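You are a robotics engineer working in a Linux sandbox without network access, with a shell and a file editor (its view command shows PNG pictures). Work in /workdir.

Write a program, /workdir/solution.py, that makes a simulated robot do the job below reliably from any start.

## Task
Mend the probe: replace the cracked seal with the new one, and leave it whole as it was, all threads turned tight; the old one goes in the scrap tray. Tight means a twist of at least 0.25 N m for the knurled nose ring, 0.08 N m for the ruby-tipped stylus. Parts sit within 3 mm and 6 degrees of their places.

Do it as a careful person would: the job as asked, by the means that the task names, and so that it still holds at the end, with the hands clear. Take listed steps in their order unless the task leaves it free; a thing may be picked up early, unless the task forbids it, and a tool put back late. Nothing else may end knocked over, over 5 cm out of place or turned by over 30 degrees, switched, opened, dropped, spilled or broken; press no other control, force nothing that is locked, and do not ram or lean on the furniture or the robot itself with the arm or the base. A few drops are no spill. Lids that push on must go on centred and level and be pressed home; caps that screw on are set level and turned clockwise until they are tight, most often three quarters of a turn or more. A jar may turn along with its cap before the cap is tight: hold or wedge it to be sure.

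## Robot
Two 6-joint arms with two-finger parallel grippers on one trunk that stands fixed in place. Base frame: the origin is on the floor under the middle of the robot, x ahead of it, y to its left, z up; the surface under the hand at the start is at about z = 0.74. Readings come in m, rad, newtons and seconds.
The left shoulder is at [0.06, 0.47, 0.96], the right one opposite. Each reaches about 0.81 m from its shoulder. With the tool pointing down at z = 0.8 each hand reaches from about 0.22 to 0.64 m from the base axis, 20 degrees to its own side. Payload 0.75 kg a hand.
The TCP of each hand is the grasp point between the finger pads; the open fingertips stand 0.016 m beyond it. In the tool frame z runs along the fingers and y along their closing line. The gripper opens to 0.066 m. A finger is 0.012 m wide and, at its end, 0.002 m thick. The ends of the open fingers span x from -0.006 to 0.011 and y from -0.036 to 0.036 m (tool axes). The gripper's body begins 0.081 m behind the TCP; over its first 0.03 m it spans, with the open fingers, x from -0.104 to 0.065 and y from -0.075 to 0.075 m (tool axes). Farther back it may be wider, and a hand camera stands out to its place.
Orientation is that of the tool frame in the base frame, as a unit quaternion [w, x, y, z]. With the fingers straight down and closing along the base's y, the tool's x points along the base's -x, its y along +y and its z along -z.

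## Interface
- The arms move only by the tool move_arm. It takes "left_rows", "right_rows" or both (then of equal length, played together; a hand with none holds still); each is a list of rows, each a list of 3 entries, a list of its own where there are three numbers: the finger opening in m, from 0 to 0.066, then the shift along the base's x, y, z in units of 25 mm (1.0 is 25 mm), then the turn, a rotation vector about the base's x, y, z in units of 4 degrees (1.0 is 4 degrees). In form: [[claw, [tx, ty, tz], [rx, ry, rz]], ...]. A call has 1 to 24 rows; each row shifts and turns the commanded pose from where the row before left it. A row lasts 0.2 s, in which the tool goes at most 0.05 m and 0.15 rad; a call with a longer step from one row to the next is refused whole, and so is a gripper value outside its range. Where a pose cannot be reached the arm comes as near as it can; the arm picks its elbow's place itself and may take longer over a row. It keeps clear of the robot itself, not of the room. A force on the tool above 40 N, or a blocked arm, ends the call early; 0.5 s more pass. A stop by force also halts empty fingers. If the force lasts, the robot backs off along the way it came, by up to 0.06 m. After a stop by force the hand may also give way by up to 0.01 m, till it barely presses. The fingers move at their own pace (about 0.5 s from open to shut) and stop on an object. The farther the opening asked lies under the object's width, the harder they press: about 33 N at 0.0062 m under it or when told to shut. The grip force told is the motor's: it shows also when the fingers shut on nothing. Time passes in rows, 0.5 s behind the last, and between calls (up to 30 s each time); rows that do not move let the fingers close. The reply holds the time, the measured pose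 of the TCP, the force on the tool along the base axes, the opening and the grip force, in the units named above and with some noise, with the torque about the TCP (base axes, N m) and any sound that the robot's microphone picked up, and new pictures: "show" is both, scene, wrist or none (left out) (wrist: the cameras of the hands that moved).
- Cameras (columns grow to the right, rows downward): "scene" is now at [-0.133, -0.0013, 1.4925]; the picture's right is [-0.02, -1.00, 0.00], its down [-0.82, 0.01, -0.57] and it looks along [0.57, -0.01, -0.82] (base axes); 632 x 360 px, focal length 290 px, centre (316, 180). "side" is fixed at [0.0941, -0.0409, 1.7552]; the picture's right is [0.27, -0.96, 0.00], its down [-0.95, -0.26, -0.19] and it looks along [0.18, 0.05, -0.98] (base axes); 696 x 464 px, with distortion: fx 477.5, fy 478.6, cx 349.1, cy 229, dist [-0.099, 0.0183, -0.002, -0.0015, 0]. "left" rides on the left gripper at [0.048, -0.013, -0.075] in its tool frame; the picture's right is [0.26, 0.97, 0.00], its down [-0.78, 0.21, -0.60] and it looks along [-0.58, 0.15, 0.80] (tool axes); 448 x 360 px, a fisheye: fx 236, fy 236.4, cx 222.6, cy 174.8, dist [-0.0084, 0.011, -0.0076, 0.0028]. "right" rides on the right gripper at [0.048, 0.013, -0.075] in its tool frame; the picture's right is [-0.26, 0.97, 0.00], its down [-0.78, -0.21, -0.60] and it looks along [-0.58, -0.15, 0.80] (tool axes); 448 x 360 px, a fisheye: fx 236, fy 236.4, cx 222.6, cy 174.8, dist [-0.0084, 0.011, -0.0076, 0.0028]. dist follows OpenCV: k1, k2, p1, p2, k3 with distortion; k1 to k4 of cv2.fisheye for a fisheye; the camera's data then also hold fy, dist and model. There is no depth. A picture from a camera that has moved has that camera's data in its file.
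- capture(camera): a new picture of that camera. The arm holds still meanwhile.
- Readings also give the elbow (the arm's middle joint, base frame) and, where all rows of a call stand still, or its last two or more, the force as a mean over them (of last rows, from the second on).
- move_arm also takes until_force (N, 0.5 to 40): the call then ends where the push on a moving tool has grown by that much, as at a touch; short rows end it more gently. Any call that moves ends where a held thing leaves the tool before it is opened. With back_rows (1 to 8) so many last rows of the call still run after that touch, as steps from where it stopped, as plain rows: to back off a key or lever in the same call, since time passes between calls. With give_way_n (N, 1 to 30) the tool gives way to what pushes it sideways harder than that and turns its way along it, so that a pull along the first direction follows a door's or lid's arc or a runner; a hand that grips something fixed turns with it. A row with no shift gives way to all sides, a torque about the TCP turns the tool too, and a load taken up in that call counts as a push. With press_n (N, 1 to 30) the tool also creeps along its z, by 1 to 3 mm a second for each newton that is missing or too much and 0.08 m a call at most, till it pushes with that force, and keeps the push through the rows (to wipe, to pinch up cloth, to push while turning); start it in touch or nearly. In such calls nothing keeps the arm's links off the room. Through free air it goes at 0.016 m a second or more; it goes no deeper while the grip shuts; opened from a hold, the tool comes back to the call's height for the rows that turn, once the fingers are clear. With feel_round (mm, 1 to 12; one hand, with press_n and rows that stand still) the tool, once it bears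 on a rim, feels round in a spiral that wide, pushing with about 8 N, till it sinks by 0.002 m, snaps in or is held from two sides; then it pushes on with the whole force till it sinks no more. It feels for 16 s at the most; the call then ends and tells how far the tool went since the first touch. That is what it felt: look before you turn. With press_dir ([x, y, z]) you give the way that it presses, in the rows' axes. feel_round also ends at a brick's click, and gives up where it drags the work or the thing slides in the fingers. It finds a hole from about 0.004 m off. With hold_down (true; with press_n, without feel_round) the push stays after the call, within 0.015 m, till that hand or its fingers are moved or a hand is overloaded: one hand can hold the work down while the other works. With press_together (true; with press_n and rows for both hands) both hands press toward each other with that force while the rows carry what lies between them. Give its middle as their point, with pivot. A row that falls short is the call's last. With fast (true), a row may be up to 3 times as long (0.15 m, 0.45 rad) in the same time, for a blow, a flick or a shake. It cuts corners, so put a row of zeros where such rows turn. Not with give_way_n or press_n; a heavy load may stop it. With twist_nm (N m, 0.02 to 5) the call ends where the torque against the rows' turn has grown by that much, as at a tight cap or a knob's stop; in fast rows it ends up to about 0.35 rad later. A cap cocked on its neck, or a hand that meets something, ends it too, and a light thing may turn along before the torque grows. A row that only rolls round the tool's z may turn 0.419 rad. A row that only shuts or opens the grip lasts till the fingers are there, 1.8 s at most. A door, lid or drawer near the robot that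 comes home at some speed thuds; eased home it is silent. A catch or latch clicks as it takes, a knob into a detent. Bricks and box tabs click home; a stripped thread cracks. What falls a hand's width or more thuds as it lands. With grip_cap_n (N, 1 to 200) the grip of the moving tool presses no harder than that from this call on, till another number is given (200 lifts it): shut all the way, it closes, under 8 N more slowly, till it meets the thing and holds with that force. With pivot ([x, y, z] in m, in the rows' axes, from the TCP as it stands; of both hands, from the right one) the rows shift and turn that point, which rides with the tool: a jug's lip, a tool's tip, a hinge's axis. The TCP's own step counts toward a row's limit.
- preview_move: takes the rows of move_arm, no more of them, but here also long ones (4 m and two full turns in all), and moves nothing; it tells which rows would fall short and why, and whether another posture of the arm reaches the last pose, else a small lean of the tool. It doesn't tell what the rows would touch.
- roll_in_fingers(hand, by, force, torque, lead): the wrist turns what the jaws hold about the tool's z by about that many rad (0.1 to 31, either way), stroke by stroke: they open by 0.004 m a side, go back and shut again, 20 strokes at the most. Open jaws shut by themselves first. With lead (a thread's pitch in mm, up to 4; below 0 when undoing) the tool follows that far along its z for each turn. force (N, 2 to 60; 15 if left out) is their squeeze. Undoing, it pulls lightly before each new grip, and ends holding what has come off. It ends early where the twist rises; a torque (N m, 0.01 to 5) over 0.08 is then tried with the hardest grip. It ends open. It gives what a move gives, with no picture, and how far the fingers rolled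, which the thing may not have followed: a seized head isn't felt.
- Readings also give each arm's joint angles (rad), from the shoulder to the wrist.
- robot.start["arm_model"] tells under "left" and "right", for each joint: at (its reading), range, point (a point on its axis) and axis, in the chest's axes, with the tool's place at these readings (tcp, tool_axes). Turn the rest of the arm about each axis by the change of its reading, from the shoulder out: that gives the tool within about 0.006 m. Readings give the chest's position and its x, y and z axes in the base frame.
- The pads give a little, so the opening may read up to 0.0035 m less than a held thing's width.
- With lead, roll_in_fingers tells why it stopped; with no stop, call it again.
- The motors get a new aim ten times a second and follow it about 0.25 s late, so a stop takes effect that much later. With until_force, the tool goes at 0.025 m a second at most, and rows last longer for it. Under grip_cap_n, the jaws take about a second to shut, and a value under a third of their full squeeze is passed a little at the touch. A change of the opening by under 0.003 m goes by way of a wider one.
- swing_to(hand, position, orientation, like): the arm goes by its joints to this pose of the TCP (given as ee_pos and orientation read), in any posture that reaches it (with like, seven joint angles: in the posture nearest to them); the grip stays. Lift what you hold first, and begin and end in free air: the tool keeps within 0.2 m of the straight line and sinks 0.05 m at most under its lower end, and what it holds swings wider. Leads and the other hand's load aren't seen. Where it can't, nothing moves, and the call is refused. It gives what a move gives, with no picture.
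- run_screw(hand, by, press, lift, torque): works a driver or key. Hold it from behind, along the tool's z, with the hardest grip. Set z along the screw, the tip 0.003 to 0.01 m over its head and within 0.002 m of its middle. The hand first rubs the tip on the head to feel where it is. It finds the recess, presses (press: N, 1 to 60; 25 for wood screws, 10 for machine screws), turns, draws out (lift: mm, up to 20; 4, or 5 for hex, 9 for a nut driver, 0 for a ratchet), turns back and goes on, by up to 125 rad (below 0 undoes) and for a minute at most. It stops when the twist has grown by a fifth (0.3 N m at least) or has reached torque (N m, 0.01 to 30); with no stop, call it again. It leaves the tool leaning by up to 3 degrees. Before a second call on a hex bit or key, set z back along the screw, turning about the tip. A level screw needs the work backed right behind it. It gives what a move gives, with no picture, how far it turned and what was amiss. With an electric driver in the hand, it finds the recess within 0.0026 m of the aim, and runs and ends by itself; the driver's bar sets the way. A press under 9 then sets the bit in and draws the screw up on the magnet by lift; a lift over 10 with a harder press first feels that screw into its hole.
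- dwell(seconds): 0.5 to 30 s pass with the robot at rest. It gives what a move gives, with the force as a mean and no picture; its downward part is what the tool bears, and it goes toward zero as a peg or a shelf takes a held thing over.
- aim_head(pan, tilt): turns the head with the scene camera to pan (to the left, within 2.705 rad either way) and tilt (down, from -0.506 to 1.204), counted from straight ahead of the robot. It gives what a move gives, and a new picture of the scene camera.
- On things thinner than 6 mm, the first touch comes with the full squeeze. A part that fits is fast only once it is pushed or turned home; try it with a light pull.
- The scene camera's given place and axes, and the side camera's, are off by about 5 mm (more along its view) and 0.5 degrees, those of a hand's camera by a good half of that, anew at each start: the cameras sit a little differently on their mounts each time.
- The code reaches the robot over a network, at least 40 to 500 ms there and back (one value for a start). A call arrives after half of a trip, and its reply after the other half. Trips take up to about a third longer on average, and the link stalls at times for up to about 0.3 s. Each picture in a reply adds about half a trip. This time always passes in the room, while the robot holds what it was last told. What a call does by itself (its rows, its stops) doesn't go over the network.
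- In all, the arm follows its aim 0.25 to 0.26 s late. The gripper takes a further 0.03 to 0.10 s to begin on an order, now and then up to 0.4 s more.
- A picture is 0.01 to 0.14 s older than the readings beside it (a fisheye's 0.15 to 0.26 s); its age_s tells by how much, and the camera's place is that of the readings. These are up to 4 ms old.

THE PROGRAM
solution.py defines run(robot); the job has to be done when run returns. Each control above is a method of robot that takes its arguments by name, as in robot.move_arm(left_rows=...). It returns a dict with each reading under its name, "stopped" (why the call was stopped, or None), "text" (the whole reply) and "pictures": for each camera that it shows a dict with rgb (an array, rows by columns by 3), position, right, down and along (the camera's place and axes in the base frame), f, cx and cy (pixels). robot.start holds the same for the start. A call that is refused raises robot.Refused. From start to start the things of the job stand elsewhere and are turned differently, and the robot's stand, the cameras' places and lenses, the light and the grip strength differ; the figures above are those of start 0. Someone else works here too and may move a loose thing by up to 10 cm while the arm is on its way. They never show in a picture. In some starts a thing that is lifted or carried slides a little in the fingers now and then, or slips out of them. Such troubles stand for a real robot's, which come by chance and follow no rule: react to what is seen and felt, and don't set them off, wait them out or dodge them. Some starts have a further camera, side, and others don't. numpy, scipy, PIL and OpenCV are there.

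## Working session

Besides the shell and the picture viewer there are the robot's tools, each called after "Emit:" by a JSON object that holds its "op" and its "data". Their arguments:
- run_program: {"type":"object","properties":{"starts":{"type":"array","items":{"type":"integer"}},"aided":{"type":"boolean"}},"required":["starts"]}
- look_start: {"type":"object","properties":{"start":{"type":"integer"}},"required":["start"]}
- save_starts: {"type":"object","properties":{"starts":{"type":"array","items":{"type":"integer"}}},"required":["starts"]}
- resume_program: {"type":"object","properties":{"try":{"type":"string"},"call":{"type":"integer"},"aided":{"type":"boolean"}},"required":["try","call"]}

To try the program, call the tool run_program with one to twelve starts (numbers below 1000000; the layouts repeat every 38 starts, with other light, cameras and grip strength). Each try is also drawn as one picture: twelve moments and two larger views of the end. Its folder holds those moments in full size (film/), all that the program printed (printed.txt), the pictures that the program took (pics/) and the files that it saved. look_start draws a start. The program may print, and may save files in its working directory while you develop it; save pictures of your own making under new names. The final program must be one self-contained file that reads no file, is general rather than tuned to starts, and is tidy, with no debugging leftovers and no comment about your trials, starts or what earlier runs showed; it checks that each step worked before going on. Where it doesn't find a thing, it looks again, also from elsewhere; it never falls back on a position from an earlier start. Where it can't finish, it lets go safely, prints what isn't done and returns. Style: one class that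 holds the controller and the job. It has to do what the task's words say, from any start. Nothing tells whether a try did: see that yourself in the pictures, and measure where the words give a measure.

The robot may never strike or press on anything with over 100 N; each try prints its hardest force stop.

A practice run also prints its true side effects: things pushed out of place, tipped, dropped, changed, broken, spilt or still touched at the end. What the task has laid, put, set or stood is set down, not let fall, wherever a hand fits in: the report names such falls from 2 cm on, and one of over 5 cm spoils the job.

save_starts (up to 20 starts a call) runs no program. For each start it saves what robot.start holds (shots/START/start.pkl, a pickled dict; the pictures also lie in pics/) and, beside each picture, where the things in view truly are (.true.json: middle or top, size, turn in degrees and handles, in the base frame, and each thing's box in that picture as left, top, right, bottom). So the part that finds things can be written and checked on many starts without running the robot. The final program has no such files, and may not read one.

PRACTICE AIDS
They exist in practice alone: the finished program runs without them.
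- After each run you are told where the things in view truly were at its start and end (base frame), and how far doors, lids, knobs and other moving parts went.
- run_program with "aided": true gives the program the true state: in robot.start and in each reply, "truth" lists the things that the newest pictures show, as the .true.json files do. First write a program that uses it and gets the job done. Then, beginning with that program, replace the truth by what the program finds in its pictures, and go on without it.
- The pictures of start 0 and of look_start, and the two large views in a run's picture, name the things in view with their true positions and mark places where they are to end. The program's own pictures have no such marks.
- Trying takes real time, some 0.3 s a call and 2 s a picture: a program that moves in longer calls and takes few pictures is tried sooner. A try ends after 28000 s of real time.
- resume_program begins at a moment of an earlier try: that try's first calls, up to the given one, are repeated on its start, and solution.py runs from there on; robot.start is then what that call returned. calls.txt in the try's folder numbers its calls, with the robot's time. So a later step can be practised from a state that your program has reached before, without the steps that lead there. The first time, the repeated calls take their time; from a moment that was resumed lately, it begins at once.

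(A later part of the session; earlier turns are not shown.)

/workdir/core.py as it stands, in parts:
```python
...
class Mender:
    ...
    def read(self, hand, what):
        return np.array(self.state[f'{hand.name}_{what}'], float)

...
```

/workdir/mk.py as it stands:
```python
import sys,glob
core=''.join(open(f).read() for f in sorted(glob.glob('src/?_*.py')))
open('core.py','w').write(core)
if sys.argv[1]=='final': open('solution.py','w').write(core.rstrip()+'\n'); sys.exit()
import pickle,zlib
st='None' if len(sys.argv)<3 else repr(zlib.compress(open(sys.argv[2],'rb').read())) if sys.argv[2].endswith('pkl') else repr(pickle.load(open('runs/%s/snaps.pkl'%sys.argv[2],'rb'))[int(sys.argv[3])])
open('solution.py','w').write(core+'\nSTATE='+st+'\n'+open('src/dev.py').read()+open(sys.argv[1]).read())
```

```bash
cd /workdir && cat src/c_ctl.py
```

```text
class Mender:
    """The controller of both arms, and the job."""

    def __init__(self, robot):
        self.robot = robot
        self.state = robot.start
        self.hands = {}
        for name in ('left', 'right'):
            model = robot.start['arm_model'][name]
            chest = np.array(robot.start['chest position'])
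            hand = SimpleNamespace(name=name, model=model, chest=chest, shoulder=chest + model['point'][1],
                                   opening=OPEN, slack=np.zeros(6), bias=np.zeros(6), load=None,
                                   table=None, parked=False, barred=[])
            hand.aim = DOWN
            hand.mount = inverse(self.reading(hand)) @ make_view(robot.start['pictures'][name]).pose
            self.hands[name] = hand
        self.stylus = make_part('stylus', 'ruby', (5.5, 48), 16.7, 40, 111, (0.5, 4.5), STYLUS, LOOSE_STYLUS, 4, 0.08)
        self.ring = make_part('nose ring', 'black', (48, 15), 47.6, 66, 86, (0.5, 9), RING, LOOSE_RING, 3, 0.25)
        self.old_seal = make_part('cracked seal', 'brown', (32, 7), 30.4, 52, 94, (3, 4.5), [(SEAL, 'any')])
        self.new_seal = make_part('new seal', 'green', (32, 7), 30.4, 52, 94, (3, 4.5), [(SEAL, 'green')])
        self.parts = [self.stylus, self.ring, self.old_seal, self.new_seal]
        self.worker = self.probe = self.tray = self.leaflet = self.bare = None

    # ------------------------------------------------------------ readings

    def read(self, hand, what):
        return np.array(self.state[f'{hand.name}_{what}'], float)

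    def reading(self, hand):
        return frame(Rotation.from_quat(np.roll(self.read(hand, 'orientation'), -1)).as_matrix(),
                     self.read(hand, 'ee_pos'))

    def heading(self, hand, position):
        """The turn about the vertical that points x from the shoulder at position."""
        out = position[:2] - hand.shoulder[:2]
        return turn(np.arctan2(out[1], out[0]) * UP)

    def corrected(self, hand, pose, sign=1):
        """A read pose with the error that the camera last found taken out (sign -1: put back in)."""
        tilt = turn(sign * self.heading(hand, pose[:3, 3]) @ hand.bias[3:])
        return frame(tilt @ pose[:3, :3], pose[:3, 3] + sign * hand.bias[:3])

    def pose(self, hand):
        return self.corrected(hand, self.reading(hand))

    def rolled(self, hand, pose):
        """How far the wrist is rolled at pose, anticlockwise from above."""
        across = self.heading(hand, pose[:3, 3]).T @ pose[:3, 1]
        return np.arctan2(-across[0], across[1])

    def stretch(self, hand, pose):
        """The distance from shoulder to wrist at pose."""
        return length(apply(self.corrected(hand, pose, -1), -WRIST * UP) - hand.shoulder)

    def kinematics(self, hand, angles):
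        """The tool's pose and its Jacobian at these joint angles."""
        model, chain, lines = hand.model, frame(position=hand.chest), []
        for angle, joint in zip(angles, JOINTS):
            axis, point = unit(np.array(model['axis'][joint])), np.array(model['point'][joint])
            lines.append((chain[:3, :3] @ axis, apply(chain, point)))
            swing = turn(axis * (angle - model['at'][joint]))
            chain = chain @ frame(swing, point - swing @ point)
        tool = chain @ frame(turn(rotvec(np.array(model['tool_axes']).T)), model['tcp'])
        return tool, np.array([np.r_[np.cross(axis, tool[:3, 3] - point), axis] for axis, point in lines]).T

    def holds(self, hand, part):
        return abs(self.read(hand, 'finger_gap') - part.width) < 3 * MM

    def sits_well(self, part):
        """Whether a held part is in line with the tool, centred and deep enough in the fingers."""
        across, _, depth = part.in_hand[:3, 3] - [part.hold[0], 0, TIP + DEEP]
        return abs(part.in_hand[0, 2]) < 0.05 and abs(across) < 4 * MM and depth < 5 * MM

    def loose(self, but):
        return [part for part in self.parts if part is not but and part.place is not None]

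    def holder(self, part):
        return next((hand for hand in self.hands.values() if hand.load is part), None)

    # ------------------------------------------------------------ motion

    def call(self, control, **arguments):
        self.state = getattr(self.robot, control)(**arguments)
        return self.state

    def sag(self, hand):
        """The turn by which the commanded pose lies above the arm as it hangs in its soft joints."""
        return SAG * np.cross(self.read(hand, 'ee_pos') - hand.shoulder, UP)

    def step(self, hand, move=np.zeros(6), pace=0.03, swing=0.14, rest=0, **options):
        """Shift and turn the commanded pose by move, at pace metres and swing radians a row."""
        move = np.asarray(move, float)
        count = max(1, int(np.ceil(max(length(move[:3]) / pace, length(move[3:]) / swing))))
        row = [hand.opening, (move[:3] / count / 0.025).tolist(), (np.degrees(move[3:]) / count / 4).tolist()]
        rows = [row] * count + [[hand.opening, [0, 0, 0], [0, 0, 0]]] * rest
        for first in range(0, len(rows), 24):
            if self.call('move_arm', **{hand.name + '_rows': rows[first:first + 24]}, **options)['stopped']:
                break
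        hand.aim = turn(move[3:]) @ hand.aim
        read = self.reading(hand)[:3, :3]
        if 'now the measured one' in self.state['text'] or length(rotvec(hand.aim @ read.T)) > 0.1:
            hand.aim = turn(self.sag(hand)) @ read
        if hand.load and not self.holds(hand, hand.load):
            raise Mishap(f'the {hand.load.name} slipped')

    def nudge(self, hand, move, **options):
        """A step that also takes up the slack of the joints that change direction."""
        before = self.read(hand, 'joint angles')[JOINTS]
        tool, jacobian = self.kinematics(hand, before)
        reach = length(tool[:2, 3] - WRIST * tool[:2, 2] - hand.shoulder[:2])
        width = SLACK * [1, reach / 0.5, 1, 1, 1, 1]
        torques = -(jacobian[:3].T + np.cross(jacobian[3:].T, -WRIST * tool[:3, 2])) @ self.read(hand, 'wrist_force')
        hand.slack[1:3] = (torques[1:3] + [0.9 * reach, 0.2]) / STIFFNESS
        weighted = jacobian.T * [1, 1, 1, 0.04, 0.04, 0.04]
        wanted = np.linalg.solve(weighted @ jacobian + 2e-5 * np.eye(6), weighted @ move)
        extra = (np.sign(wanted) * width - hand.slack) * np.clip(abs(wanted) / 0.004, 0, 1)
        self.step(hand, move + jacobian @ extra, **options)
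        went = self.read(hand, 'joint angles')[JOINTS] - before
        hand.slack = np.where(abs(went) > 0.005, np.sign(went) * width,
                              np.clip(hand.slack + wanted + extra - went, -width, width))

    def go(self, hand, goal, within=3 * MM, tries=9, **options):
        """Bring the tool to goal, correcting by the readings; it stays just above what it meets short of goal."""
        goal = self.in_reach(hand, goal)
        for attempt in range(tries + 1):
            pose = self.pose(hand)
            if self.read(hand, 'wrist_force')[2] > 9 and 0 < pose[2, 3] - goal[2, 3] < 7 * MM:
                goal = shifted(goal, (pose[2, 3] - goal[2, 3] + 2 * MM) * UP)
            miss = difference(goal, pose)
            placed = length(miss[:2]) < within + attempt * 0.15 * MM and abs(miss[2]) < max(within, 1.5 * MM)
            aligned = length(miss[3:5]) < 0.008 + 5 * within and abs(miss[5]) < 0.1
            if attempt == tries or (placed and aligned):
                break
            if length(miss[3:]) > 0.15:
                sweep = self.heading(hand, goal[:3, 3]) @ self.heading(hand, pose[:3, 3]).T
                lead = sweep @ hand.aim @ pose[:3, :3].T @ sweep.T
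                miss[3:] = rotvec(lead @ goal[:3, :3] @ hand.aim.T)
            if attempt < 2 or length(miss[3:5]) > 0.02 or abs(miss[2]) > 4 * MM:
                self.nudge(hand, miss * (1 if attempt < 2 else 0.7), **options)
            else:
                self.step(hand, miss * [0.7, 0.7, 0.5, 0.5, 0.5, 0.5], **options)
            if self.state['stopped'] or self.read(hand, 'wrist_force')[2] > 25:
                hand.barred.append(goal)
                raise Mishap(f'the {hand.name} arm met something')
        if length(miss[:3]) > 2 * within + 3 * MM:
            hand.barred.append(goal)
            raise Mishap(f'the {hand.name} arm did not get to its place')

    def sink(self, hand, goal, stride=4 * MM):
        """Lower the tool to goal in short steps that correct its drift; ends early where it bears."""
        for _ in range(30):
            pose = self.pose(hand)
            miss = difference(goal, pose)
            if miss[2] > -1 * MM:
                return
            drop = np.clip(-miss[2], 2 * MM, stride)
            self.nudge(hand, np.r_[0.7 * miss[:2], -drop, 0.5 * miss[3:]])
            if pose[2, 3] - self.pose(hand)[2, 3] < drop / 2 and self.read(hand, 'wrist_force')[2] > 5.5:
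                return

    def roll(self, hand, angle, swing=0.4, **options):
        """Roll the wrist, anticlockwise from above."""
        self.step(hand, np.r_[0, 0, 0, -angle * hand.aim[:, 2]], swing=swing, **options)

    def rise(self, hand, height):
        """Draw the tool back along its own axis to a height above the table."""
        pose = self.pose(hand)
        way = pose[:3, 2] / pose[2, 2] if pose[2, 2] > -0.99 else UP
        if pose[2, 3] < TABLE + height - 10 * MM:
            self.go(hand, shifted(pose, way * (TABLE + height - pose[2, 3])), 8 * MM)

    def travel(self, hand, goal, within=8 * MM):
        """Go to a pose above the things on the table, with the other arm out of the way."""
        for other in self.hands.values():
            if other is not hand:
                self.park(other)
        hand.parked = False
        self.rise(hand, self.headroom())
        angle = self.rolled(hand, goal) - self.rolled(hand, self.pose(hand))
        if abs(angle) > 1:
            self.roll(hand, angle)
        self.go(hand, goal, within)

    def park(self, hand):
        if not hand.parked:
            self.rise(hand, self.headroom())
            self.roll(hand, -self.rolled(hand, self.pose(hand)))
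            self.go(hand, self.upright(hand, hand.shoulder * [1, 1.06, 1] + [0.16, 0, 0.09]), 20 * MM, pace=0.04)
            hand.parked = True

    def grip(self, hand, opening):
        hand.opening = opening
        self.step(hand, rest=1)

    def unhand(self, hand, opening):
        hand.load = None
        self.grip(hand, opening)

    def ease(self, hand):
        """Take the push off the tool and set it upright where it stands."""
        rotation = turn(0.7 * self.sag(hand) + np.cross(UP, self.pose(hand)[:3, 2])) @ self.reading(hand)[:3, :3]
        try:
            self.call('swing_to', hand=hand.name, position=(self.read(hand, 'ee_pos') + 6 * MM * UP).tolist(),
                      orientation=np.roll(Rotation.from_matrix(rotation).as_quat(), 1).tolist(),
                      like=self.read(hand, 'joint angles').tolist())
            hand.aim = rotation
        except self.robot.Refused:
            self.nudge(hand, np.r_[2 * MM * UP, 0, 0, 0])

    # ------------------------------------------------------------ planning

    def headroom(self):
        """The height at which the tool passes over the probe."""
        return CLEAR if self.stylus.place is None else CARRY

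    def upright(self, hand, position, roll=0.0, lean=0.0):
        return frame(self.heading(hand, position) @ turn(roll * UP) @ turn([0, -lean, 0]) @ DOWN, position)

    def lookout(self, hand, place, height):
        """A pose within reach from which the hand's camera has a place in view."""
        out = level(place) - level(hand.shoulder)
        return self.upright(hand, level(hand.shoulder + unit(out) * min(length(out) - 0.025, 0.56), height))

    def in_reach(self, hand, pose):
        """pose, leaning outward as far as the arm's reach asks."""
        lean = turn(self.heading(hand, pose[:3, 3]) @ [0, -0.004, 0])
        for _ in range(250):
            if self.stretch(hand, pose) > STRETCH:
                pose = frame(lean @ pose[:3, :3], pose[:3, 3])
        return pose

    def grasp(self, hand, part, foot, roll=0.0, lean=0.0):
        """The tool's pose that holds a part standing on foot."""
        above = part.hold[1] if foot[2] > TABLE + part.seat / 2 else DEEP + 4 * MM * abs(lean)
        pose = self.upright(hand, foot + above * UP, roll, lean)
        return pose @ frame(position=(-part.hold[0], 0, -TIP))

    def obstacles(self, but):
        """Points on all that the gripper must not meet on its way to a part."""
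        tip = 162 if self.stylus.place is None else 117
        column = lathe((32, 52), (24, 75), (24, 109 if self.ring.place is None else 94), (5, 117), (3, tip), sides=12)
        back = np.cross(UP, unit(self.leaflet[0] - self.leaflet[1])) * 0.135 + 0.265 * UP
        foot = between(*self.leaflet, 25) - back * [0.1, 0.1, 0]
        points = [apply(self.probe, np.vstack([rim(45, 42, 35), rim(67, 12, 6), column])),
                  apply(self.tray, rim(54, 44, 28)), between(foot, foot + back, 18)]
        points += [part.place + corners[::4] for part in self.loose(but) for corners, _ in part.loose]
        return np.vstack(points)

    def stance(self, hand, part, foot, leans):
        """The best way for a hand to hold a part at foot, and its merit: clear of things, upright, unrolled."""
        points = self.obstacles(part)
        points = points[np.argsort(length(points - foot - 0.1 * UP))[:700]]
        best = None, -np.inf
        for lean in leans:
            for roll in np.radians(sorted(range(-150, 151, 10), key=abs)):
                pose = self.grasp(hand, part, foot, roll, lean)
                stretch = self.stretch(hand, pose)
                cost = abs(lean) * (1 + abs(roll)) + 0.05 * abs(roll) + 8 * max(stretch - STRETCH + 20 * MM, 0)
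                cost += 150 * max(6 * MM - platform_gap(self.corrected(hand, pose, -1)), 0)
                cost += sum(length(difference(pose, barred) * [4, 4, 0, 1, 1, 1]) < 0.4 for barred in hand.barred)
                if 2 - cost > best[1] and stretch < STRETCH - 4 * MM:
                    room = min(clearance(pose @ frame(position=-back * UP), part.opening, points)
                               for back in (0, 0.05, 0.1))
                    best = max(best, (pose, 2 * min(room / (16 * MM), 1) - cost), key=lambda choice: choice[1])
        return best

    def free_spot(self, part, hands):
        """A bare place near the probe at which each of these hands can stand a part and take it."""
        room = cv2.distanceTransform(self.bare, cv2.DIST_L2, 5) * 0.005 / 0.04
        room = np.minimum(room, length(GRID - self.probe[:3, 3]) / 0.12)
        room = np.minimum(room, length(GRID - self.tray[:3, 3]) / 0.1)
        for other in self.loose(but=part):
            room = np.minimum(room, length(GRID - other.place) / 0.08)
        merit = np.minimum(room, 1) - length(GRID - self.probe[:3, 3])
        for hand, limit in zip(hands, (0.575, 0.6)):
            merit -= 5 * np.maximum(length((GRID - hand.bias[:3] - hand.shoulder)[..., :2]) - limit, 0)
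            merit -= 100 * np.maximum(0.29 + hand.bias[0] - GRID[..., 0], 0) ** 2
        places = GRID[::3, ::3].reshape(-1, 3)
        merit = merit[::3, ::3].ravel()
        return places[max(np.argsort(-merit)[:8], key=lambda index: merit[index] + 0.3 * sum(
            self.stance(hand, part, places[index], LEANS)[1] for hand in hands))]

    # ------------------------------------------------------------ seeing

    def look(self, hand):
        """A picture of the hand's camera, taken once the arm has come to rest."""
        self.step(hand, show='wrist')
        view = make_view(self.state['pictures'][hand.name])
        for corners, _ in fingers(float(self.read(hand, 'finger_gap')))[::2]:
            for shares in ((0, 0.6), (0.6, 1.2), (1.2, 1.6)):
                piece = np.vstack([corners[:4] + (corners[4:] - corners[:4]) * share for share in shares])
                hide(view, apply(inverse(hand.mount), piece))
        view.pose = self.pose(hand) @ hand.mount
        return view

    def overview(self, pan=0.0, tilt=0.95):
        """A picture of the whole table with both arms aside, and its colours."""
        for hand in self.hands.values():
            self.park(hand)
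        view = make_view(self.call('aim_head', pan=pan, tilt=tilt)['pictures']['scene'])
        return view, colours(view, table_colour(view, GRID[32:80, 100:180]))

    def survey(self):
        """Find the probe, the tray, the leaflet, the new seal and the bare table."""
        for pan, tilt in ((0, 0.95), (0.3, 0.85), (-0.3, 0.85), (0, 1.15)):
            view, masks = self.overview(pan, tilt)
            self.probe = find_red(view, masks, BODY + raised(RING, self.ring.seat))
            self.tray = find_red(view, masks, TRAY)
            if self.probe is not None and self.tray is not None:
                self.bare, self.leaflet = find_leaflet(view, masks)
                self.new_seal.place = next(iter(spots(view, masks, 'green', *self.new_seal.mark)), None)
                return
        raise Mishap('the probe and the scrap tray were not both found')

    def calibrate(self, hand):
        """Find how the hand's camera sits, from its fingers, and how far the arm's readings are off."""
        position = self.lookout(hand, self.probe[:3, 3], 0.22)[:3, 3]
        self.travel(hand, self.upright(hand, position))
        view = self.look(hand)
        view.hidden[:] = False
        nominal = inverse(hand.mount)
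        shape = [(apply(nominal, corners), channel) for corners, channel in fingers(OPEN)]
        freedom = [3 * MM, 3 * MM, 5 * MM] + [0.004] * 3
        pose, share, _ = fit_shape(view, shape, frame(), freedom, (16, 12, 8, 5, 3, 2, 2))
        if share > 0.7:
            hand.mount = inverse(pose @ nominal)
        for roll in (0, 0.5, -0.5):
            self.go(hand, self.upright(hand, position, roll), 10 * MM)
            view = self.look(hand)
            if self.sight_probe(hand, view, [self.ring, self.stylus], shift=0.03, tilt=0.08, span=90):
                hand.table = table_colour(view, GRID[self.bare > 0])
                return
        raise Mishap(f'the {hand.name} camera does not find the probe')

    def sight_probe(self, hand, view, parts, shift=5 * MM, tilt=0.003, span=20):
        """Measure the tool's true pose against the probe, which is screwed to the table."""
        shape = BODY + [solid for part in parts for solid in raised(part.fitted, part.seat)]
        guess = inverse(view.pose) @ self.probe
        slants = [(0, 0, 0)] + [(x, y, 0) for x in (-tilt, tilt) for y in (-tilt, tilt) if tilt > 0.05]
        guesses = [guess] + [slide_onto(view, shape, guess @ frame(turn(slant)), span) for slant in slants]
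        fits = [fit_shape(view, shape, guess, [shift] * 3 + [tilt, tilt, 0.06]) for guess in guesses]
        seen, share, count = max(fits, key=lambda fit: fit[1])
        if share < 0.55 or count < 50:
            return False
        view.pose = self.probe @ inverse(seen)
        hand.bias = difference(view.pose @ inverse(hand.mount), self.reading(hand))
        hand.bias[3:] = self.heading(hand, self.read(hand, 'ee_pos')).T @ hand.bias[3:]
        return True

    def sight_part(self, hand, part):
        """Look for a part standing loose; notes where it is."""
        view = self.look(hand)
        masks = colours(view, hand.table)
        guesses = [inverse(view.pose) @ frame(position=place)
                   for place in spots(view, masks, part.colour, *part.mark)[:5]]
        if part.place is not None:
            guesses.append(inverse(view.pose) @ frame(position=part.place))
        guesses += [slide_onto(view, part.loose, shifted(guess, -nearer * unit(guess[:3, 3])), 24)
                    for guess in guesses for nearer in (0, 8 * MM)]
        fits = [fit_part(view, part.loose, masks[part.colour], guess, [0.01, 0.01, 0.005, 0.005, 0.005, 0])
                for guess in guesses]
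        found = [((view.pose @ seen)[:3, 3], share) for seen, share in fits
                 if share > 0.45 and length((hand.mount @ seen)[:2, 3]) < 0.18]
        if found:
            last = found[0][0] if part.place is None else part.place
            part.place = max(found, key=lambda match: match[1] + 0.2 * (length(match[0] - last) < 25 * MM))[0]
        return bool(found)

    def sight_load(self, hand, view):
        """Measure how the held part sits in the fingers (a seal's outline tells no slant); masks it out of the view."""
        part = hand.load
        held = inverse(hand.mount) @ part.in_hand
        seen, share, _ = max((fit_shape(view, part.loose, guess, [2 * MM, 0.5 * MM, 2 * MM, 0.005, 0.01, 0])
                              for guess in (held, slide_onto(view, part.loose, held, 20))), key=lambda fit: fit[1])
        for slant in (-0.1, 0.1, -0.25, 0.25, -0.4, 0.4) if part.thread else ():
            guess = held @ frame(turn([0, slant, 0]), (-slant * 8 * MM, 0, 0))
            askew, better, _ = fit_shape(view, part.loose, guess, [3 * MM, 0.5 * MM, 2 * MM, 0.005, 0.15, 0])
            if better > share + 0.05 and abs(held[:3, 0] @ askew[:3, 2]) * max(part.mark / [2, 1]) > 3.3 * MM:
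                seen, share = askew, better
        if share > 0.4:
            part.in_hand = hand.mount @ seen
        for corners, _ in part.loose:
            hide(view, apply(inverse(hand.mount) @ part.in_hand, corners))

    def sight_tray(self, hand):
        """Measure where the scrap tray stands, looking past the held part."""
        view = self.look(hand)
        self.sight_load(hand, view)
        guess = slide_onto(view, TRAY, inverse(view.pose) @ self.tray, 30)
        seen, share, count = fit_shape(view, TRAY, guess, [0.02, 0.02, 0.003, 0.005, 0.005, 0.1])
        if share < 0.5 or count < 30:
            tray = find_red(*self.overview(), TRAY)
            self.tray = self.tray if tray is None else tray
            raise Mishap('the scrap tray is not where it was')
        self.tray = view.pose @ seen

    def lies_in_tray(self, hand, part):
        """Whether the tray's red shows all round a part."""
        view = self.look(hand)
        red, shown = values_at(view, colours(view, hand.table)['red'], part.place + lathe((20, 0)))
        return shown.any() and red[shown].mean() > 0.6 and part.place[2] < self.tray[2, 3] + 15 * MM

    def sight_fitted(self, view, part):
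        """How far above its seat a part is on the probe; None if it is not on it."""
        seat = inverse(view.pose) @ shifted(self.probe, part.seat * UP)
        seen, share = fit_part(view, part.fitted, colours(view, self.worker.table)[part.colour], seat,
                               [0.5 * MM, 0.5 * MM, 3 * MM, 0.005, 0.005, 0])
        return (inverse(seat) @ seen)[2, 3] if share > 0.3 else None
```

```bash
cd /workdir && cat src/d_job.py; cat src/dev.py; cat job.py; cat l; cat chk.py
```

```text
    # ------------------------------------------------------------ on the table

    def best_hand(self, part, foot, preferred):
        """The hand that handles a part at foot best, and its pose there."""
        choices = [(hand, *self.stance(hand, part, foot, LEANS)) for hand in self.hands.values()]
        hand, pose, _ = max(choices, key=lambda choice: choice[2] + 0.35 * (choice[0] is preferred))
        if pose is None:
            raise Mishap(f'the place of the {part.name} is out of reach')
        return hand, pose

    def hover(self, hand, pose):
        """Travel to where the tool's axis, as it lies at pose, is at travelling height."""
        self.travel(hand, shifted(pose, pose[:3, 2] / pose[2, 2] * (TABLE + self.headroom() - pose[2, 3])))

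    def guesses(self, part):
        """Places to look for a part: where it was, where the head sees its like, then all over the table."""
        last = self.probe[:3, 3] if part.place is None else part.place
        if part.place is not None:
            yield last
        colour, mark = ('steel', (18 * MM, 10 * MM)) if part is self.stylus else (part.colour, part.mark)
        yield from sorted(spots(*self.overview(), colour, *mark), key=lambda place: length(place - last))[:3]
        sweep = GRID[30:100:22, ::25][self.bare[30:100:22, ::25] > 0]
        yield from sweep[np.argsort(length(sweep - last))[:14]]

    def find(self, part):
        """Look for a loose part with the nearer hand, from place to place; gives the hand that sees it."""
        for place in self.guesses(part):
            hand = min(self.hands.values(), key=lambda hand: length(place - hand.shoulder) + 0.1 * hand.parked)
            pose = self.lookout(hand, place, self.headroom())
            if clearance(pose, OPEN, self.obstacles(part)) > 10 * MM:
                self.travel(hand, pose)
                self.grip(hand, OPEN)
                if self.sight_part(hand, part):
                    return hand
        raise Mishap(f'the {part.name} was not found')

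    def close_on(self, hand, part, foot):
        """Shut the fingers on a part standing on foot."""
        pose = self.pose(hand)
        self.grip(hand, 0.0)
        if not self.holds(hand, part):
            self.grip(hand, 0.0)
        if not self.holds(hand, part):
            self.grip(hand, part.opening)
            raise Mishap(f'the fingers missed the {part.name}')
        lean = np.arctan2(pose[2, 0], -pose[2, 2])
        part.in_hand = frame(turn([0, -lean, 0]) @ DOWN, apply(inverse(pose), foot) * [1, 0, 1])
        hand.load = part

    def pick_up(self, part, preferred):
        """Take a part from the table, looking again on the way in case it has been moved."""
        self.find(part)
        hand, pose = self.best_hand(part, level(part.place), preferred)
        offset = shifted(pose, -level(part.place))
        hand.opening = part.opening
        self.hover(hand, pose)
        for back, within in ((45 * MM, 4 * MM), (18 * MM, 2 * MM), (0, 1.5 * MM), (0, 2 * MM)):
            before = part.place
            if not self.sight_part(hand, part):
                hand.barred.append(pose)
                raise Mishap(f'the {part.name} went out of sight')
            if length((part.place - before)[:2]) > 6 * MM + back / 2:
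                raise Mishap(f'the {part.name} is not where it was')
            self.go(hand, shifted(offset, part.place - back * pose[:3, 2]), within)
        self.close_on(hand, part, part.place)
        self.rise(hand, self.headroom())
        return hand

    def carry(self, hand, foot):
        """Bring the held part above foot; gives the tool's pose that stands it there, level."""
        part = hand.load
        self.sight_load(hand, self.look(hand))
        lean = np.arctan2(-part.in_hand[0, 2], -part.in_hand[2, 2])
        pose, _ = self.stance(hand, part, foot, LEANS if part is self.old_seal else [lean])
        if pose is None:
            pose = self.in_reach(hand, self.grasp(hand, part, foot, 0, lean))
        self.hover(hand, pose)
        return pose

    def release(self, hand, pose, foot):
        """Lower the held part on to foot, let go once it bears, and see whether it stands there."""
        part = hand.load
        self.go(hand, shifted(pose, foot + 25 * MM * UP - (pose @ part.in_hand)[:3, 3]), 5 * MM)
        self.sight_load(hand, self.look(hand))
        goal = shifted(pose, foot - 1 * MM * UP - (pose @ part.in_hand)[:3, 3])
        for short in (0, 8 * MM, 10 * MM):
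            if self.pose(hand)[2, 3] > goal[2, 3] + short:
                self.sink(hand, goal, 6 * MM)
        if self.pose(hand)[2, 3] > goal[2, 3] + 15 * MM:
            raise Mishap(f'the {part.name} does not get down')
        part.place = np.r_[(self.pose(hand) @ part.in_hand)[:2, 3], foot[2]]
        self.unhand(hand, min(part.opening, part.width + 16 * MM))
        self.rise(hand, 70 * MM)
        return self.sight_part(hand, part)

    def put_down(self, hand, takers):
        """Stand the held part on a free spot of the table at which the takers can get it again."""
        foot = self.free_spot(hand.load, takers)
        pose = self.carry(hand, foot)
        for other in self.loose(but=hand.load):
            if self.sight_part(hand, other) and length(other.place - foot) < 45 * MM:
                raise Mishap(f'the {other.name} is in the way')
        return self.release(hand, pose, foot)

    def fetch(self, part, taker):
        """Get a part into a hand, by way of the table where need be; for the probe, in a fresh and straight grip."""
        for _ in range(4):
            held = self.holder(part)
            hand = held or self.pick_up(part, taker)
            if hand is taker and (part is self.old_seal or (self.sits_well(part) and not held)):
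                return
            self.put_down(hand, [taker] if hand is taker else [taker, hand])
        raise Mishap(f'the {part.name} did not get into the {taker.name} hand')

    def scrap(self, part):
        """Lay a part in the scrap tray."""
        if not self.holder(part) and self.lies_in_tray(self.find(part), part):
            return
        hand, _ = self.best_hand(part, apply(self.tray, FLOOR), self.worker)
        self.fetch(part, hand)
        pose = shifted(self.carry(hand, apply(self.tray, FLOOR)), -self.tray[:3, 3])
        self.sight_tray(hand)
        self.go(hand, shifted(pose, self.tray[:3, 3] + 50 * MM * UP), 6 * MM)
        self.sight_tray(hand)
        if not (self.release(hand, pose, apply(self.tray, FLOOR)) and self.lies_in_tray(hand, part)):
            raise Mishap(f'the {part.name} is not in the tray')

    # ------------------------------------------------------------ at the probe

    def under(self, part):
        """The parts that show on the probe below a part."""
        return [self.ring] if part is self.stylus else []

    def inspect(self, part, roll):
        """Look at the probe from above, from several sides if need be; gives a part's height over its seat, or None."""
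        hand, found = self.worker, False
        hand.opening = part.opening
        height = CLEAR if part is self.stylus else CARRY
        self.rise(hand, height)
        for aside in np.copysign((0, 0.6, 1.2), roll):
            self.travel(hand, self.upright(hand, apply(self.probe, height * UP), roll - aside), 5 * MM)
            view = self.look(hand)
            if self.sight_probe(hand, view, self.under(part)):
                above, found = self.sight_fitted(view, part), True
                if above is not None:
                    return above
        if not found:
            raise Mishap('the camera does not find the probe')
        return None

    def take_hold(self, part, roll, look=True):
        """Grip a part on the probe, in line with its axis."""
        hand, foot = self.worker, apply(self.probe, part.seat * UP)
        pose = self.grasp(hand, part, foot, roll)
        for above in (45 * MM, 15 * MM) if look else ():
            self.go(hand, shifted(pose, above * UP))
            self.sight_probe(hand, self.look(hand), self.under(part) + [part] * bool(part.thread))
        if look:
            self.sink(hand, pose)
        self.go(hand, pose, 2 * MM)
        self.close_on(hand, part, foot)

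    def wind_back(self, part, roll):
        """Let go of a part on the probe, roll the wrist back and take hold again."""
        hand = self.worker
        self.unhand(hand, OPEN)
        self.roll(hand, roll - self.rolled(hand, self.pose(hand)))
        self.take_hold(part, roll, look=False)

    def comes_off(self):
        """Pull lightly at the held part; tells whether it follows."""
        hand = self.worker
        before = self.pose(hand)[2, 3]
        self.nudge(hand, np.r_[8 * MM * UP, 0, 0, 0], rest=1)
        for _ in range(3):
            if self.pose(hand)[2, 3] - before < 6 * MM and self.read(hand, 'wrist_force')[2] > -14:
                self.step(hand, np.r_[5 * MM * UP, 0, 0, 0], rest=1)
        return self.pose(hand)[2, 3] - before >= 6 * MM

    def remove(self, part):
        """Take a part off the probe; the stylus and the ring are stood aside."""
        hand, roll = self.worker, -STROKE if part.thread else 0.0
        if hand.load is not part:
            if self.inspect(part, roll) is None:
                if part.place is None:
                    raise Mishap(f'the {part.name} does not show on the probe')
                return self.find(part)
            self.take_hold(part, roll)
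            if part.thread:
                self.unscrew(part)
            part.place = self.probe[:3, 3]
            self.nudge(hand, np.r_[25 * MM * UP, 0, 0, 0], pace=5 * MM)
            self.rise(hand, CARRY)
        if part.thread and not self.put_down(hand, [hand]):
            self.find(part)

    def unscrew(self, part):
        """Turn the held part anticlockwise, stroke by stroke, till it follows a pull."""
        for stroke in range(int(part.thread / STROKE)):
            if part.engaged <= 0 and self.comes_off():
                part.engaged = 0.0
                return
            if stroke or part.engaged <= 0:
                self.wind_back(part, -STROKE)
            self.roll(self.worker, 0.4, swing=0.14)
            if self.read(self.worker, 'ft_torque')[2] < -0.7:
                raise Mishap(f'the {part.name} does not turn')
            self.roll(self.worker, 2 * STROKE - 0.4)
            part.engaged -= 2 * STROKE
        raise Mishap(f'the {part.name} does not come off')

    def set_on(self, part, roll):
        """Bring the held part on to the probe's axis and lower it to its seat, or to the start of its thread."""
        hand, home = self.worker, part.seat + (RISE if part.thread else 0)

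        def at(height):
            return self.upright(hand, apply(self.probe, height * UP), roll) @ frame(position=-part.in_hand[:3, 3])

        self.travel(hand, self.upright(hand, apply(self.probe, CARRY * UP), roll))
        for height, stride in ((135 * MM, 7 * MM), (home - 2 * MM, 4 * MM)):
            view = self.look(hand)
            self.sight_load(hand, view)
            if not self.sits_well(part):
                raise Mishap(f'the {part.name} sits askew in the fingers')
            if not self.sight_probe(hand, view, self.under(part)):
                raise Mishap('the camera does not find the probe')
            self.sink(hand, at(height), stride)
        for short in (0 if part is self.stylus else 3 * MM, 3 * MM, 4 * MM):
            if self.pose(hand)[2, 3] > at(home)[2, 3] + short:
                self.step(hand, rest=8, press_n=5, feel_round=4)
                self.ease(hand)
        if self.pose(hand)[2, 3] > at(home)[2, 3] + 4 * MM:
            raise Mishap(f'the {part.name} does not go on')

    def start_thread(self, part):
        """Turn the held part into its thread under a light push, and try it with a pull."""
        self.roll(self.worker, -STROKE, swing=0.3, press_n=3)
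        self.ease(self.worker)
        if self.comes_off():
            part.place = self.probe[:3, 3]
            raise Mishap(f'the thread of the {part.name} did not take')
        part.engaged = STROKE

    def twist(self, part, angle):
        """Turn the held part clockwise; gives the twist that the wrist feels, its own friction included."""
        self.roll(self.worker, -angle)
        part.engaged += angle
        return self.read(self.worker, 'ft_torque')[2]

    def tighten(self, part):
        """Run a part down its thread, then turn it in small steps till it resists well beyond the twist asked."""
        hand, free = self.worker, []
        while part.engaged < part.thread - 1.3:
            self.wind_back(part, STROKE)
            free.append(self.twist(part, min(2 * STROKE, part.thread - 1.2 - part.engaged)))
        for _ in range(4):
            self.wind_back(part, STROKE)
            felt = []
            while self.rolled(hand, self.pose(hand)) > -STROKE:
                felt.append(self.twist(part, 0.1))
                friction = np.clip(np.median(free + felt[:6]), 0.1, 0.2)
                firm = felt[-1] - friction > 1.5 * part.tight + 0.14
                slipping = len(felt) > 8 and np.median(felt[-8:]) - friction > 1.2 * part.tight
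                if firm or (slipping and part.engaged > part.thread + 0.6):
                    return
        raise Mishap(f'the {part.name} does not get tight')

    def refit(self, part):
        """Put a part on the probe, turn it tight if it has a thread, and see that it is seated."""
        hand, roll = self.worker, STROKE if part.thread else 0.0
        if not self.holder(part) and (part.place is None or length(part.place - self.probe[:3, 3]) < 40 * MM):
            part.place = self.probe[:3, 3] if self.inspect(part, roll) is None else None
        if part.place is not None:
            part.engaged = 0.0
            self.fetch(part, hand)
            self.set_on(part, roll)
            part.place = None
        elif part.thread:
            self.take_hold(part, roll)
        if part.thread:
            if not part.engaged:
                self.start_thread(part)
            self.tighten(part)
        self.unhand(hand, part.opening)
        above = self.inspect(part, np.clip(self.rolled(hand, self.pose(hand)), -STROKE, STROKE))
        if above is None or above > 3 * MM:
            raise Mishap(f'the {part.name} is not seated')

    # ------------------------------------------------------------ the job

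    def recover(self):
        """After a mishap: let go of what is on the probe, note what has left the fingers, get the hands up."""
        for hand in self.hands.values():
            part = hand.load
            if part and part.place is None:
                self.unhand(hand, part.opening)
            elif part and not self.holds(hand, part):
                part.place = level(self.pose(hand)[:3, 3])
                self.unhand(hand, part.opening)
            if not hand.parked:
                self.rise(hand, self.headroom())

    def persist(self, action, *arguments, tries=8):
        """Do an action, recovering and beginning anew after a mishap; tells whether it got done."""
        for attempt in range(tries):
            try:
                if attempt:
                    self.recover()
                action(*arguments)
                return True
            except (Mishap, self.robot.Refused, ValueError, cv2.error) as mishap:
                print(f'Mishap: {mishap}.')
        return False

    def prepare(self):
        """Survey the table, calibrate both hands, and choose the nearer one to work on the probe."""
        self.survey()
        helper, self.worker = sorted(self.hands.values(), key=lambda hand: -length(self.probe[:3, 3] - hand.shoulder))
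        self.calibrate(helper)
        self.calibrate(self.worker)
        self.go(self.worker, self.upright(self.worker, apply(self.probe, 0.195 * UP)), 5 * MM)
        self.sight_probe(self.worker, self.look(self.worker), [self.ring, self.stylus], shift=0.01, tilt=0.03)

    def let_go(self):
        """Leave things safe: nothing in the fingers, both arms aside."""
        self.recover()
        for hand in self.hands.values():
            if hand.load:
                self.put_down(hand, [hand])
        for hand in self.hands.values():
            self.park(hand)

    def steps(self):
        return [('find the probe', self.prepare),
                ('take the stylus off', self.remove, self.stylus),
                ('take the nose ring off', self.remove, self.ring),
                ('take the cracked seal off', self.remove, self.old_seal),
                ('put the cracked seal in the scrap tray', self.scrap, self.old_seal),
                ('fit the new seal', self.refit, self.new_seal),
                ('screw the nose ring tight', self.refit, self.ring),
                ('screw the stylus tight', self.refit, self.stylus)]

    def mend(self):
        """Work through the steps till one fails, clear the hands, and report."""
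        steps = self.steps()
        while steps and self.persist(*steps[0][1:]):
            steps.pop(0)
        undone = [step[0] for step in steps]
        if not self.persist(self.let_go, tries=3):
            undone.append('clear the hands')
        print(f'Not done: {"; ".join(undone)}.' if undone else 'The probe is mended.')


def run(robot):
    Mender(robot).mend()
import zlib, pickle, time, traceback
np.set_printoptions(precision=2, suppress=True, linewidth=200)
class Dev(Mender):
    def __init__(s, robot):
        s.f = open('log.txt', 'w'); s.n = 0; s.views = []; s.snaps = {}; s.rec = []
        outer = s
        class R:
            Refused = robot.Refused; start = robot.start
            def __getattr__(_, name):
                def f(**k):
                    outer.snap(); outer.n += 1
                    r = getattr(robot, name)(**k)
                    if r.get('pictures'):
                        outer.pic = list(r['pictures'].values())[0]
                    if name == 'aim_head': pickle.dump((outer.pic, getattr(outer, 'known', {})), open('scene%d.pkl' % outer.n, 'wb'))
                    if name == 'capture':
                        b = outer.brief(r)
                        if b: outer.log('   truth', b)
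                    return r
                return f
        if STATE:
            s.__dict__.update(pickle.loads(zlib.decompress(STATE))); s.robot = R()
        else:
            super().__init__(R()); s.log(s.brief(robot.start))
    def log(s, *a): print(s.n, *a, file=s.f, flush=True)
    def where(s, hand):
        p = s.pose(hand); o = s.probe[:3, 3] if s.probe is not None else 0
        return 'p%s tilt%s q6 %.2f gap %.1f/%.0fN F%s T%s' % (np.round((p[:3, 3] - o) * 1e3, 1), np.round(np.degrees(p[:2, 2]), 1), s.read(hand, 'joint angles')[6], s.read(hand, 'finger_gap') * 1e3, s.read(hand, 'finger_force'), s.read(hand, 'wrist_force').round(0).astype(int), s.read(hand, 'ft_torque'))
    def call(s, control, **k):
        r = super().call(control, **k)
        h = k.get('hand') or ('left' if 'left_rows' in k else 'right')
        s.rec.append((s.n, control, k, {a: b for a, b in r.items() if a.startswith(h) or a in ('t', 'stopped', 'truth')}))
        extra = [l for l in r['text'].split('\n') if not l.startswith(('left_', 'right_', 'chest', 'head', 't:')) and 'joints allow' not in l and 'mean' not in l and 'stops so far' not in l]
        if k.get('show'): b = s.brief(r); b and s.log('   truth', b); return r
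        s.log(' ', control[:4], h[0], {a: (round(b, 3) if isinstance(b, float) else b) for a, b in k.items() if not a.endswith('rows') and a not in ('hand', 'position', 'orientation', 'like')} or '', 't%.0f' % r['t'], s.where(s.hands[h]), ' | '.join(extra).replace('the commanded pose is now the measured one', 'RESET').replace('hand out of reach, approached as far as the arm can', 'OOR')[:260], s.brief(r))
        return r
    def look(s, hand, *a, **k):
        v = super().look(hand, *a, **k)
        s.views.append(dict(n=s.n, hand=hand.name, rgb=np.array(s.pic['rgb']), load=hand.load and (hand.load.name, hand.load.in_hand), table=hand.table, pose=v.pose, focal=v.focal, centre=v.centre, lens=v.lens, hidden=np.packbits(v.hidden), mount=hand.mount, tool=s.pose(hand), probe=s.probe, gap=float(s.read(hand, 'finger_gap')), truth=dict(getattr(s, 'known', {})), reading=s.reading(hand), bias=hand.bias.copy()))
        return v
    def snap(s):
        d = {k: v for k, v in s.__dict__.items() if k not in ('f', 'views', 'robot', 'snaps', 'rec', 'pic', 'stance', 'fetch')}
        d['state'] = {k: v for k, v in s.state.items() if k != 'pictures'}
        s.snaps[s.n] = zlib.compress(pickle.dumps(d), 1)
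    def checkpoint(s, name): s.log('CHECKPOINT', name)
    def truth(s, cam):
        r = s.robot.capture(camera=cam)
        s.log('TRUTH', s.brief(r))
    def brief(s, r):
        out = ''
        if not hasattr(s, 'last'): s.last = {}
        if not hasattr(s, 'known'): s.known = {}
        for t in r.get('truth') or []:
            s.known[t['name']] = t
            if any(w in t['name'] for w in ('seal', 'nose ring', 'stylus', 'scrap tray', 'leaflet')) and 'centre' in t:
                if not hasattr(s, 'origin'): s.origin = np.array([q for q in r['truth'] if 'nose ring' in q['name']][0]['centre'][:2] + [TABLE])
                o = s.origin
                x = '%s%s y%d t%d' % (t['name'][:3], np.rint((np.array(t['centre']) - o) * 1e3).astype(int), t['yaw'], t['tilt'])
                if s.last.get(t['name']) != x: out += ' <' + x + '>'
                s.last[t['name']] = x
        return out
    def finish(s):
        pickle.dump(s.rec, open('rec.pkl', 'wb')); s.snap(); pickle.dump(s.snaps, open('snaps.pkl', 'wb')); pickle.dump(s.views, open('views.pkl', 'wb')); s.f.close()
    def steps(s): return Mender.steps(s)[getattr(s, 'done', 0):]
    def persist(s, *a, **k):
        r = Mender.persist(s, *a, **k); s.done = getattr(s, 'done', 0) + 1; return r
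_fits = []
_fit_shape = fit_shape
def fit_shape(*a, **k):
    r = _fit_shape(*a, **k); _fits.append('%.2f/%d' % r[1:]); return r
def _wrap(name):
    def f(s, *a, **k):
        del _fits[:]
        r = getattr(Mender, name)(s, *a, **k)
        o = s.probe[:3, 3]
        x = ('bias %s %s' % (np.round(a[0].bias[:3] * 1e3, 1), np.round(np.degrees(a[0].bias[3:]), 1)) if name == 'sight_probe' else
             '%s %s' % (a[1].name, a[1].place is not None and np.round((a[1].place - o) * 1e3, 1)) if name == 'sight_part' else
             '%s %s' % (np.round(a[0].load.in_hand[:3, 3] * 1e3, 1), np.round(np.degrees(a[0].load.in_hand[:2, 2]), 1)) if name == 'sight_load' else '')
        s.log(name.upper(), np.round((r - o) * 1e3) if name == 'free_spot' else round(r * 1e3, 1) if isinstance(r, float) else r, x, *_fits[:3], '..', max(_fits, default=''))
        return r
    setattr(Dev, name, f)
for _n in ('sight_probe', 'sight_part', 'sight_load', 'sight_fitted', 'comes_off', 'free_spot', 'lies_in_tray'): _wrap(_n)
def _tray(s, hand):
    try: Mender.sight_tray(s, hand)
    finally: s.log('TRAY', np.round((s.tray[:3, 3] - s.probe[:3, 3]) * 1e3, 1), _fits[8:9])
Dev.sight_tray = _tray
def _enter(name):
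    def f(s, *a, **k):
        s.log('>>', name, *[x.name for x in a if hasattr(x, 'name')])
        return getattr(Mender, name)(s, *a, **k)
    setattr(Dev, name, f)
for _n in ('calibrate', 'find', 'pick_up', 'release', 'scrap', 'remove', 'set_on', 'tighten', 'refit', 'recover', 'let_go'): _enter(_n)
def run(robot):
    m = Dev(robot)
    def init(e, text): m.log('MISHAP', text); print(m.n, end=' ')
    Mishap.__init__ = init
    try: experiment(m)
    except Exception: m.log(traceback.format_exc()); print(traceback.format_exc()[-600:])
    finally: m.finish()
def experiment(m):
    m.mend()
#!/bin/bash
./lg.sh $1 $2 $3 400 | sed -e 's/T\[[^ ]* [^ ]* \([^]]*\)\]/T\1/; s/gap //; s/ t[0-9]* p/ p/; s/SIGHT_//; s/True //; s/tilt//; s/q6 /q/; s/\/3[0-9]N//; s/\/0N//; s/stopped in row [0-9]* ://; s/  */ /g' | cut -c1-${4:-200}
import pickle,glob,sys,re,numpy as np
def tr(s,name):
    for t in s.get('truth') or []:
        if name in t['name']: return t
for r in sorted(sum((glob.glob('runs/%s*'%a) for a in sys.argv[1:]),[])):
    R=pickle.load(open(r+'/rec.pkl','rb')); L=open(r+'/log.txt').read(); out=r[5:]
    for name in ('nose ring','stylus'):
        m=re.findall(r'(\d+) >> tighten '+name,L)
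        if not m: continue
        seq=[];yaw=None
        for n,c,k,s in R:
            if n<=int(m[-1]): continue
            if k.get('show'): break
            h='left' if 'left_ee_pos' in s else 'right'
            rows=k.get(h+'_rows'); t=tr(s,name)
            if rows and rows[0][0]==0 and rows[0][2][2]<-0.5: seq.append((s[h+'_ft_torque'][2],t and t['yaw'],len(rows)))
        fine=[q for q in seq if q[2]==1]
        if not fine: continue
        base=np.median([q[0] for q in fine[:6]])
        out+=' | %s b%.2f n%d '%(name[-4:],base,len(fine))+' '.join('%d@%s'%(round((q[0]-base)*100),q[1] if q[1] is None else int(q[1])) for q in fine[-3:])
    F=max(np.linalg.norm(s.get('left_wrist_force',s.get('right_wrist_force'))) for n,c,k,s in R)
    out+=' | F%.0f fr%d pick%d'%(F,L.count('feel_round'),L.count('>> pick_up'))
    print(out)
    for m in re.finditer(r'(.*)\n(.*)\n.*MISHAP .*slipped',L): print('    slip',*[re.sub(r' +',' ',' '.join(re.findall(r' p\[[^]]*\]|<[^>]*>',g))) for g in m.groups()])
```

```bash
cd /workdir && python3 mk.py job.py && python3 -c "import ast;ast.parse(open('solution.py').read())" && awk 'length>120' core.py
```

```text
(no output)
```

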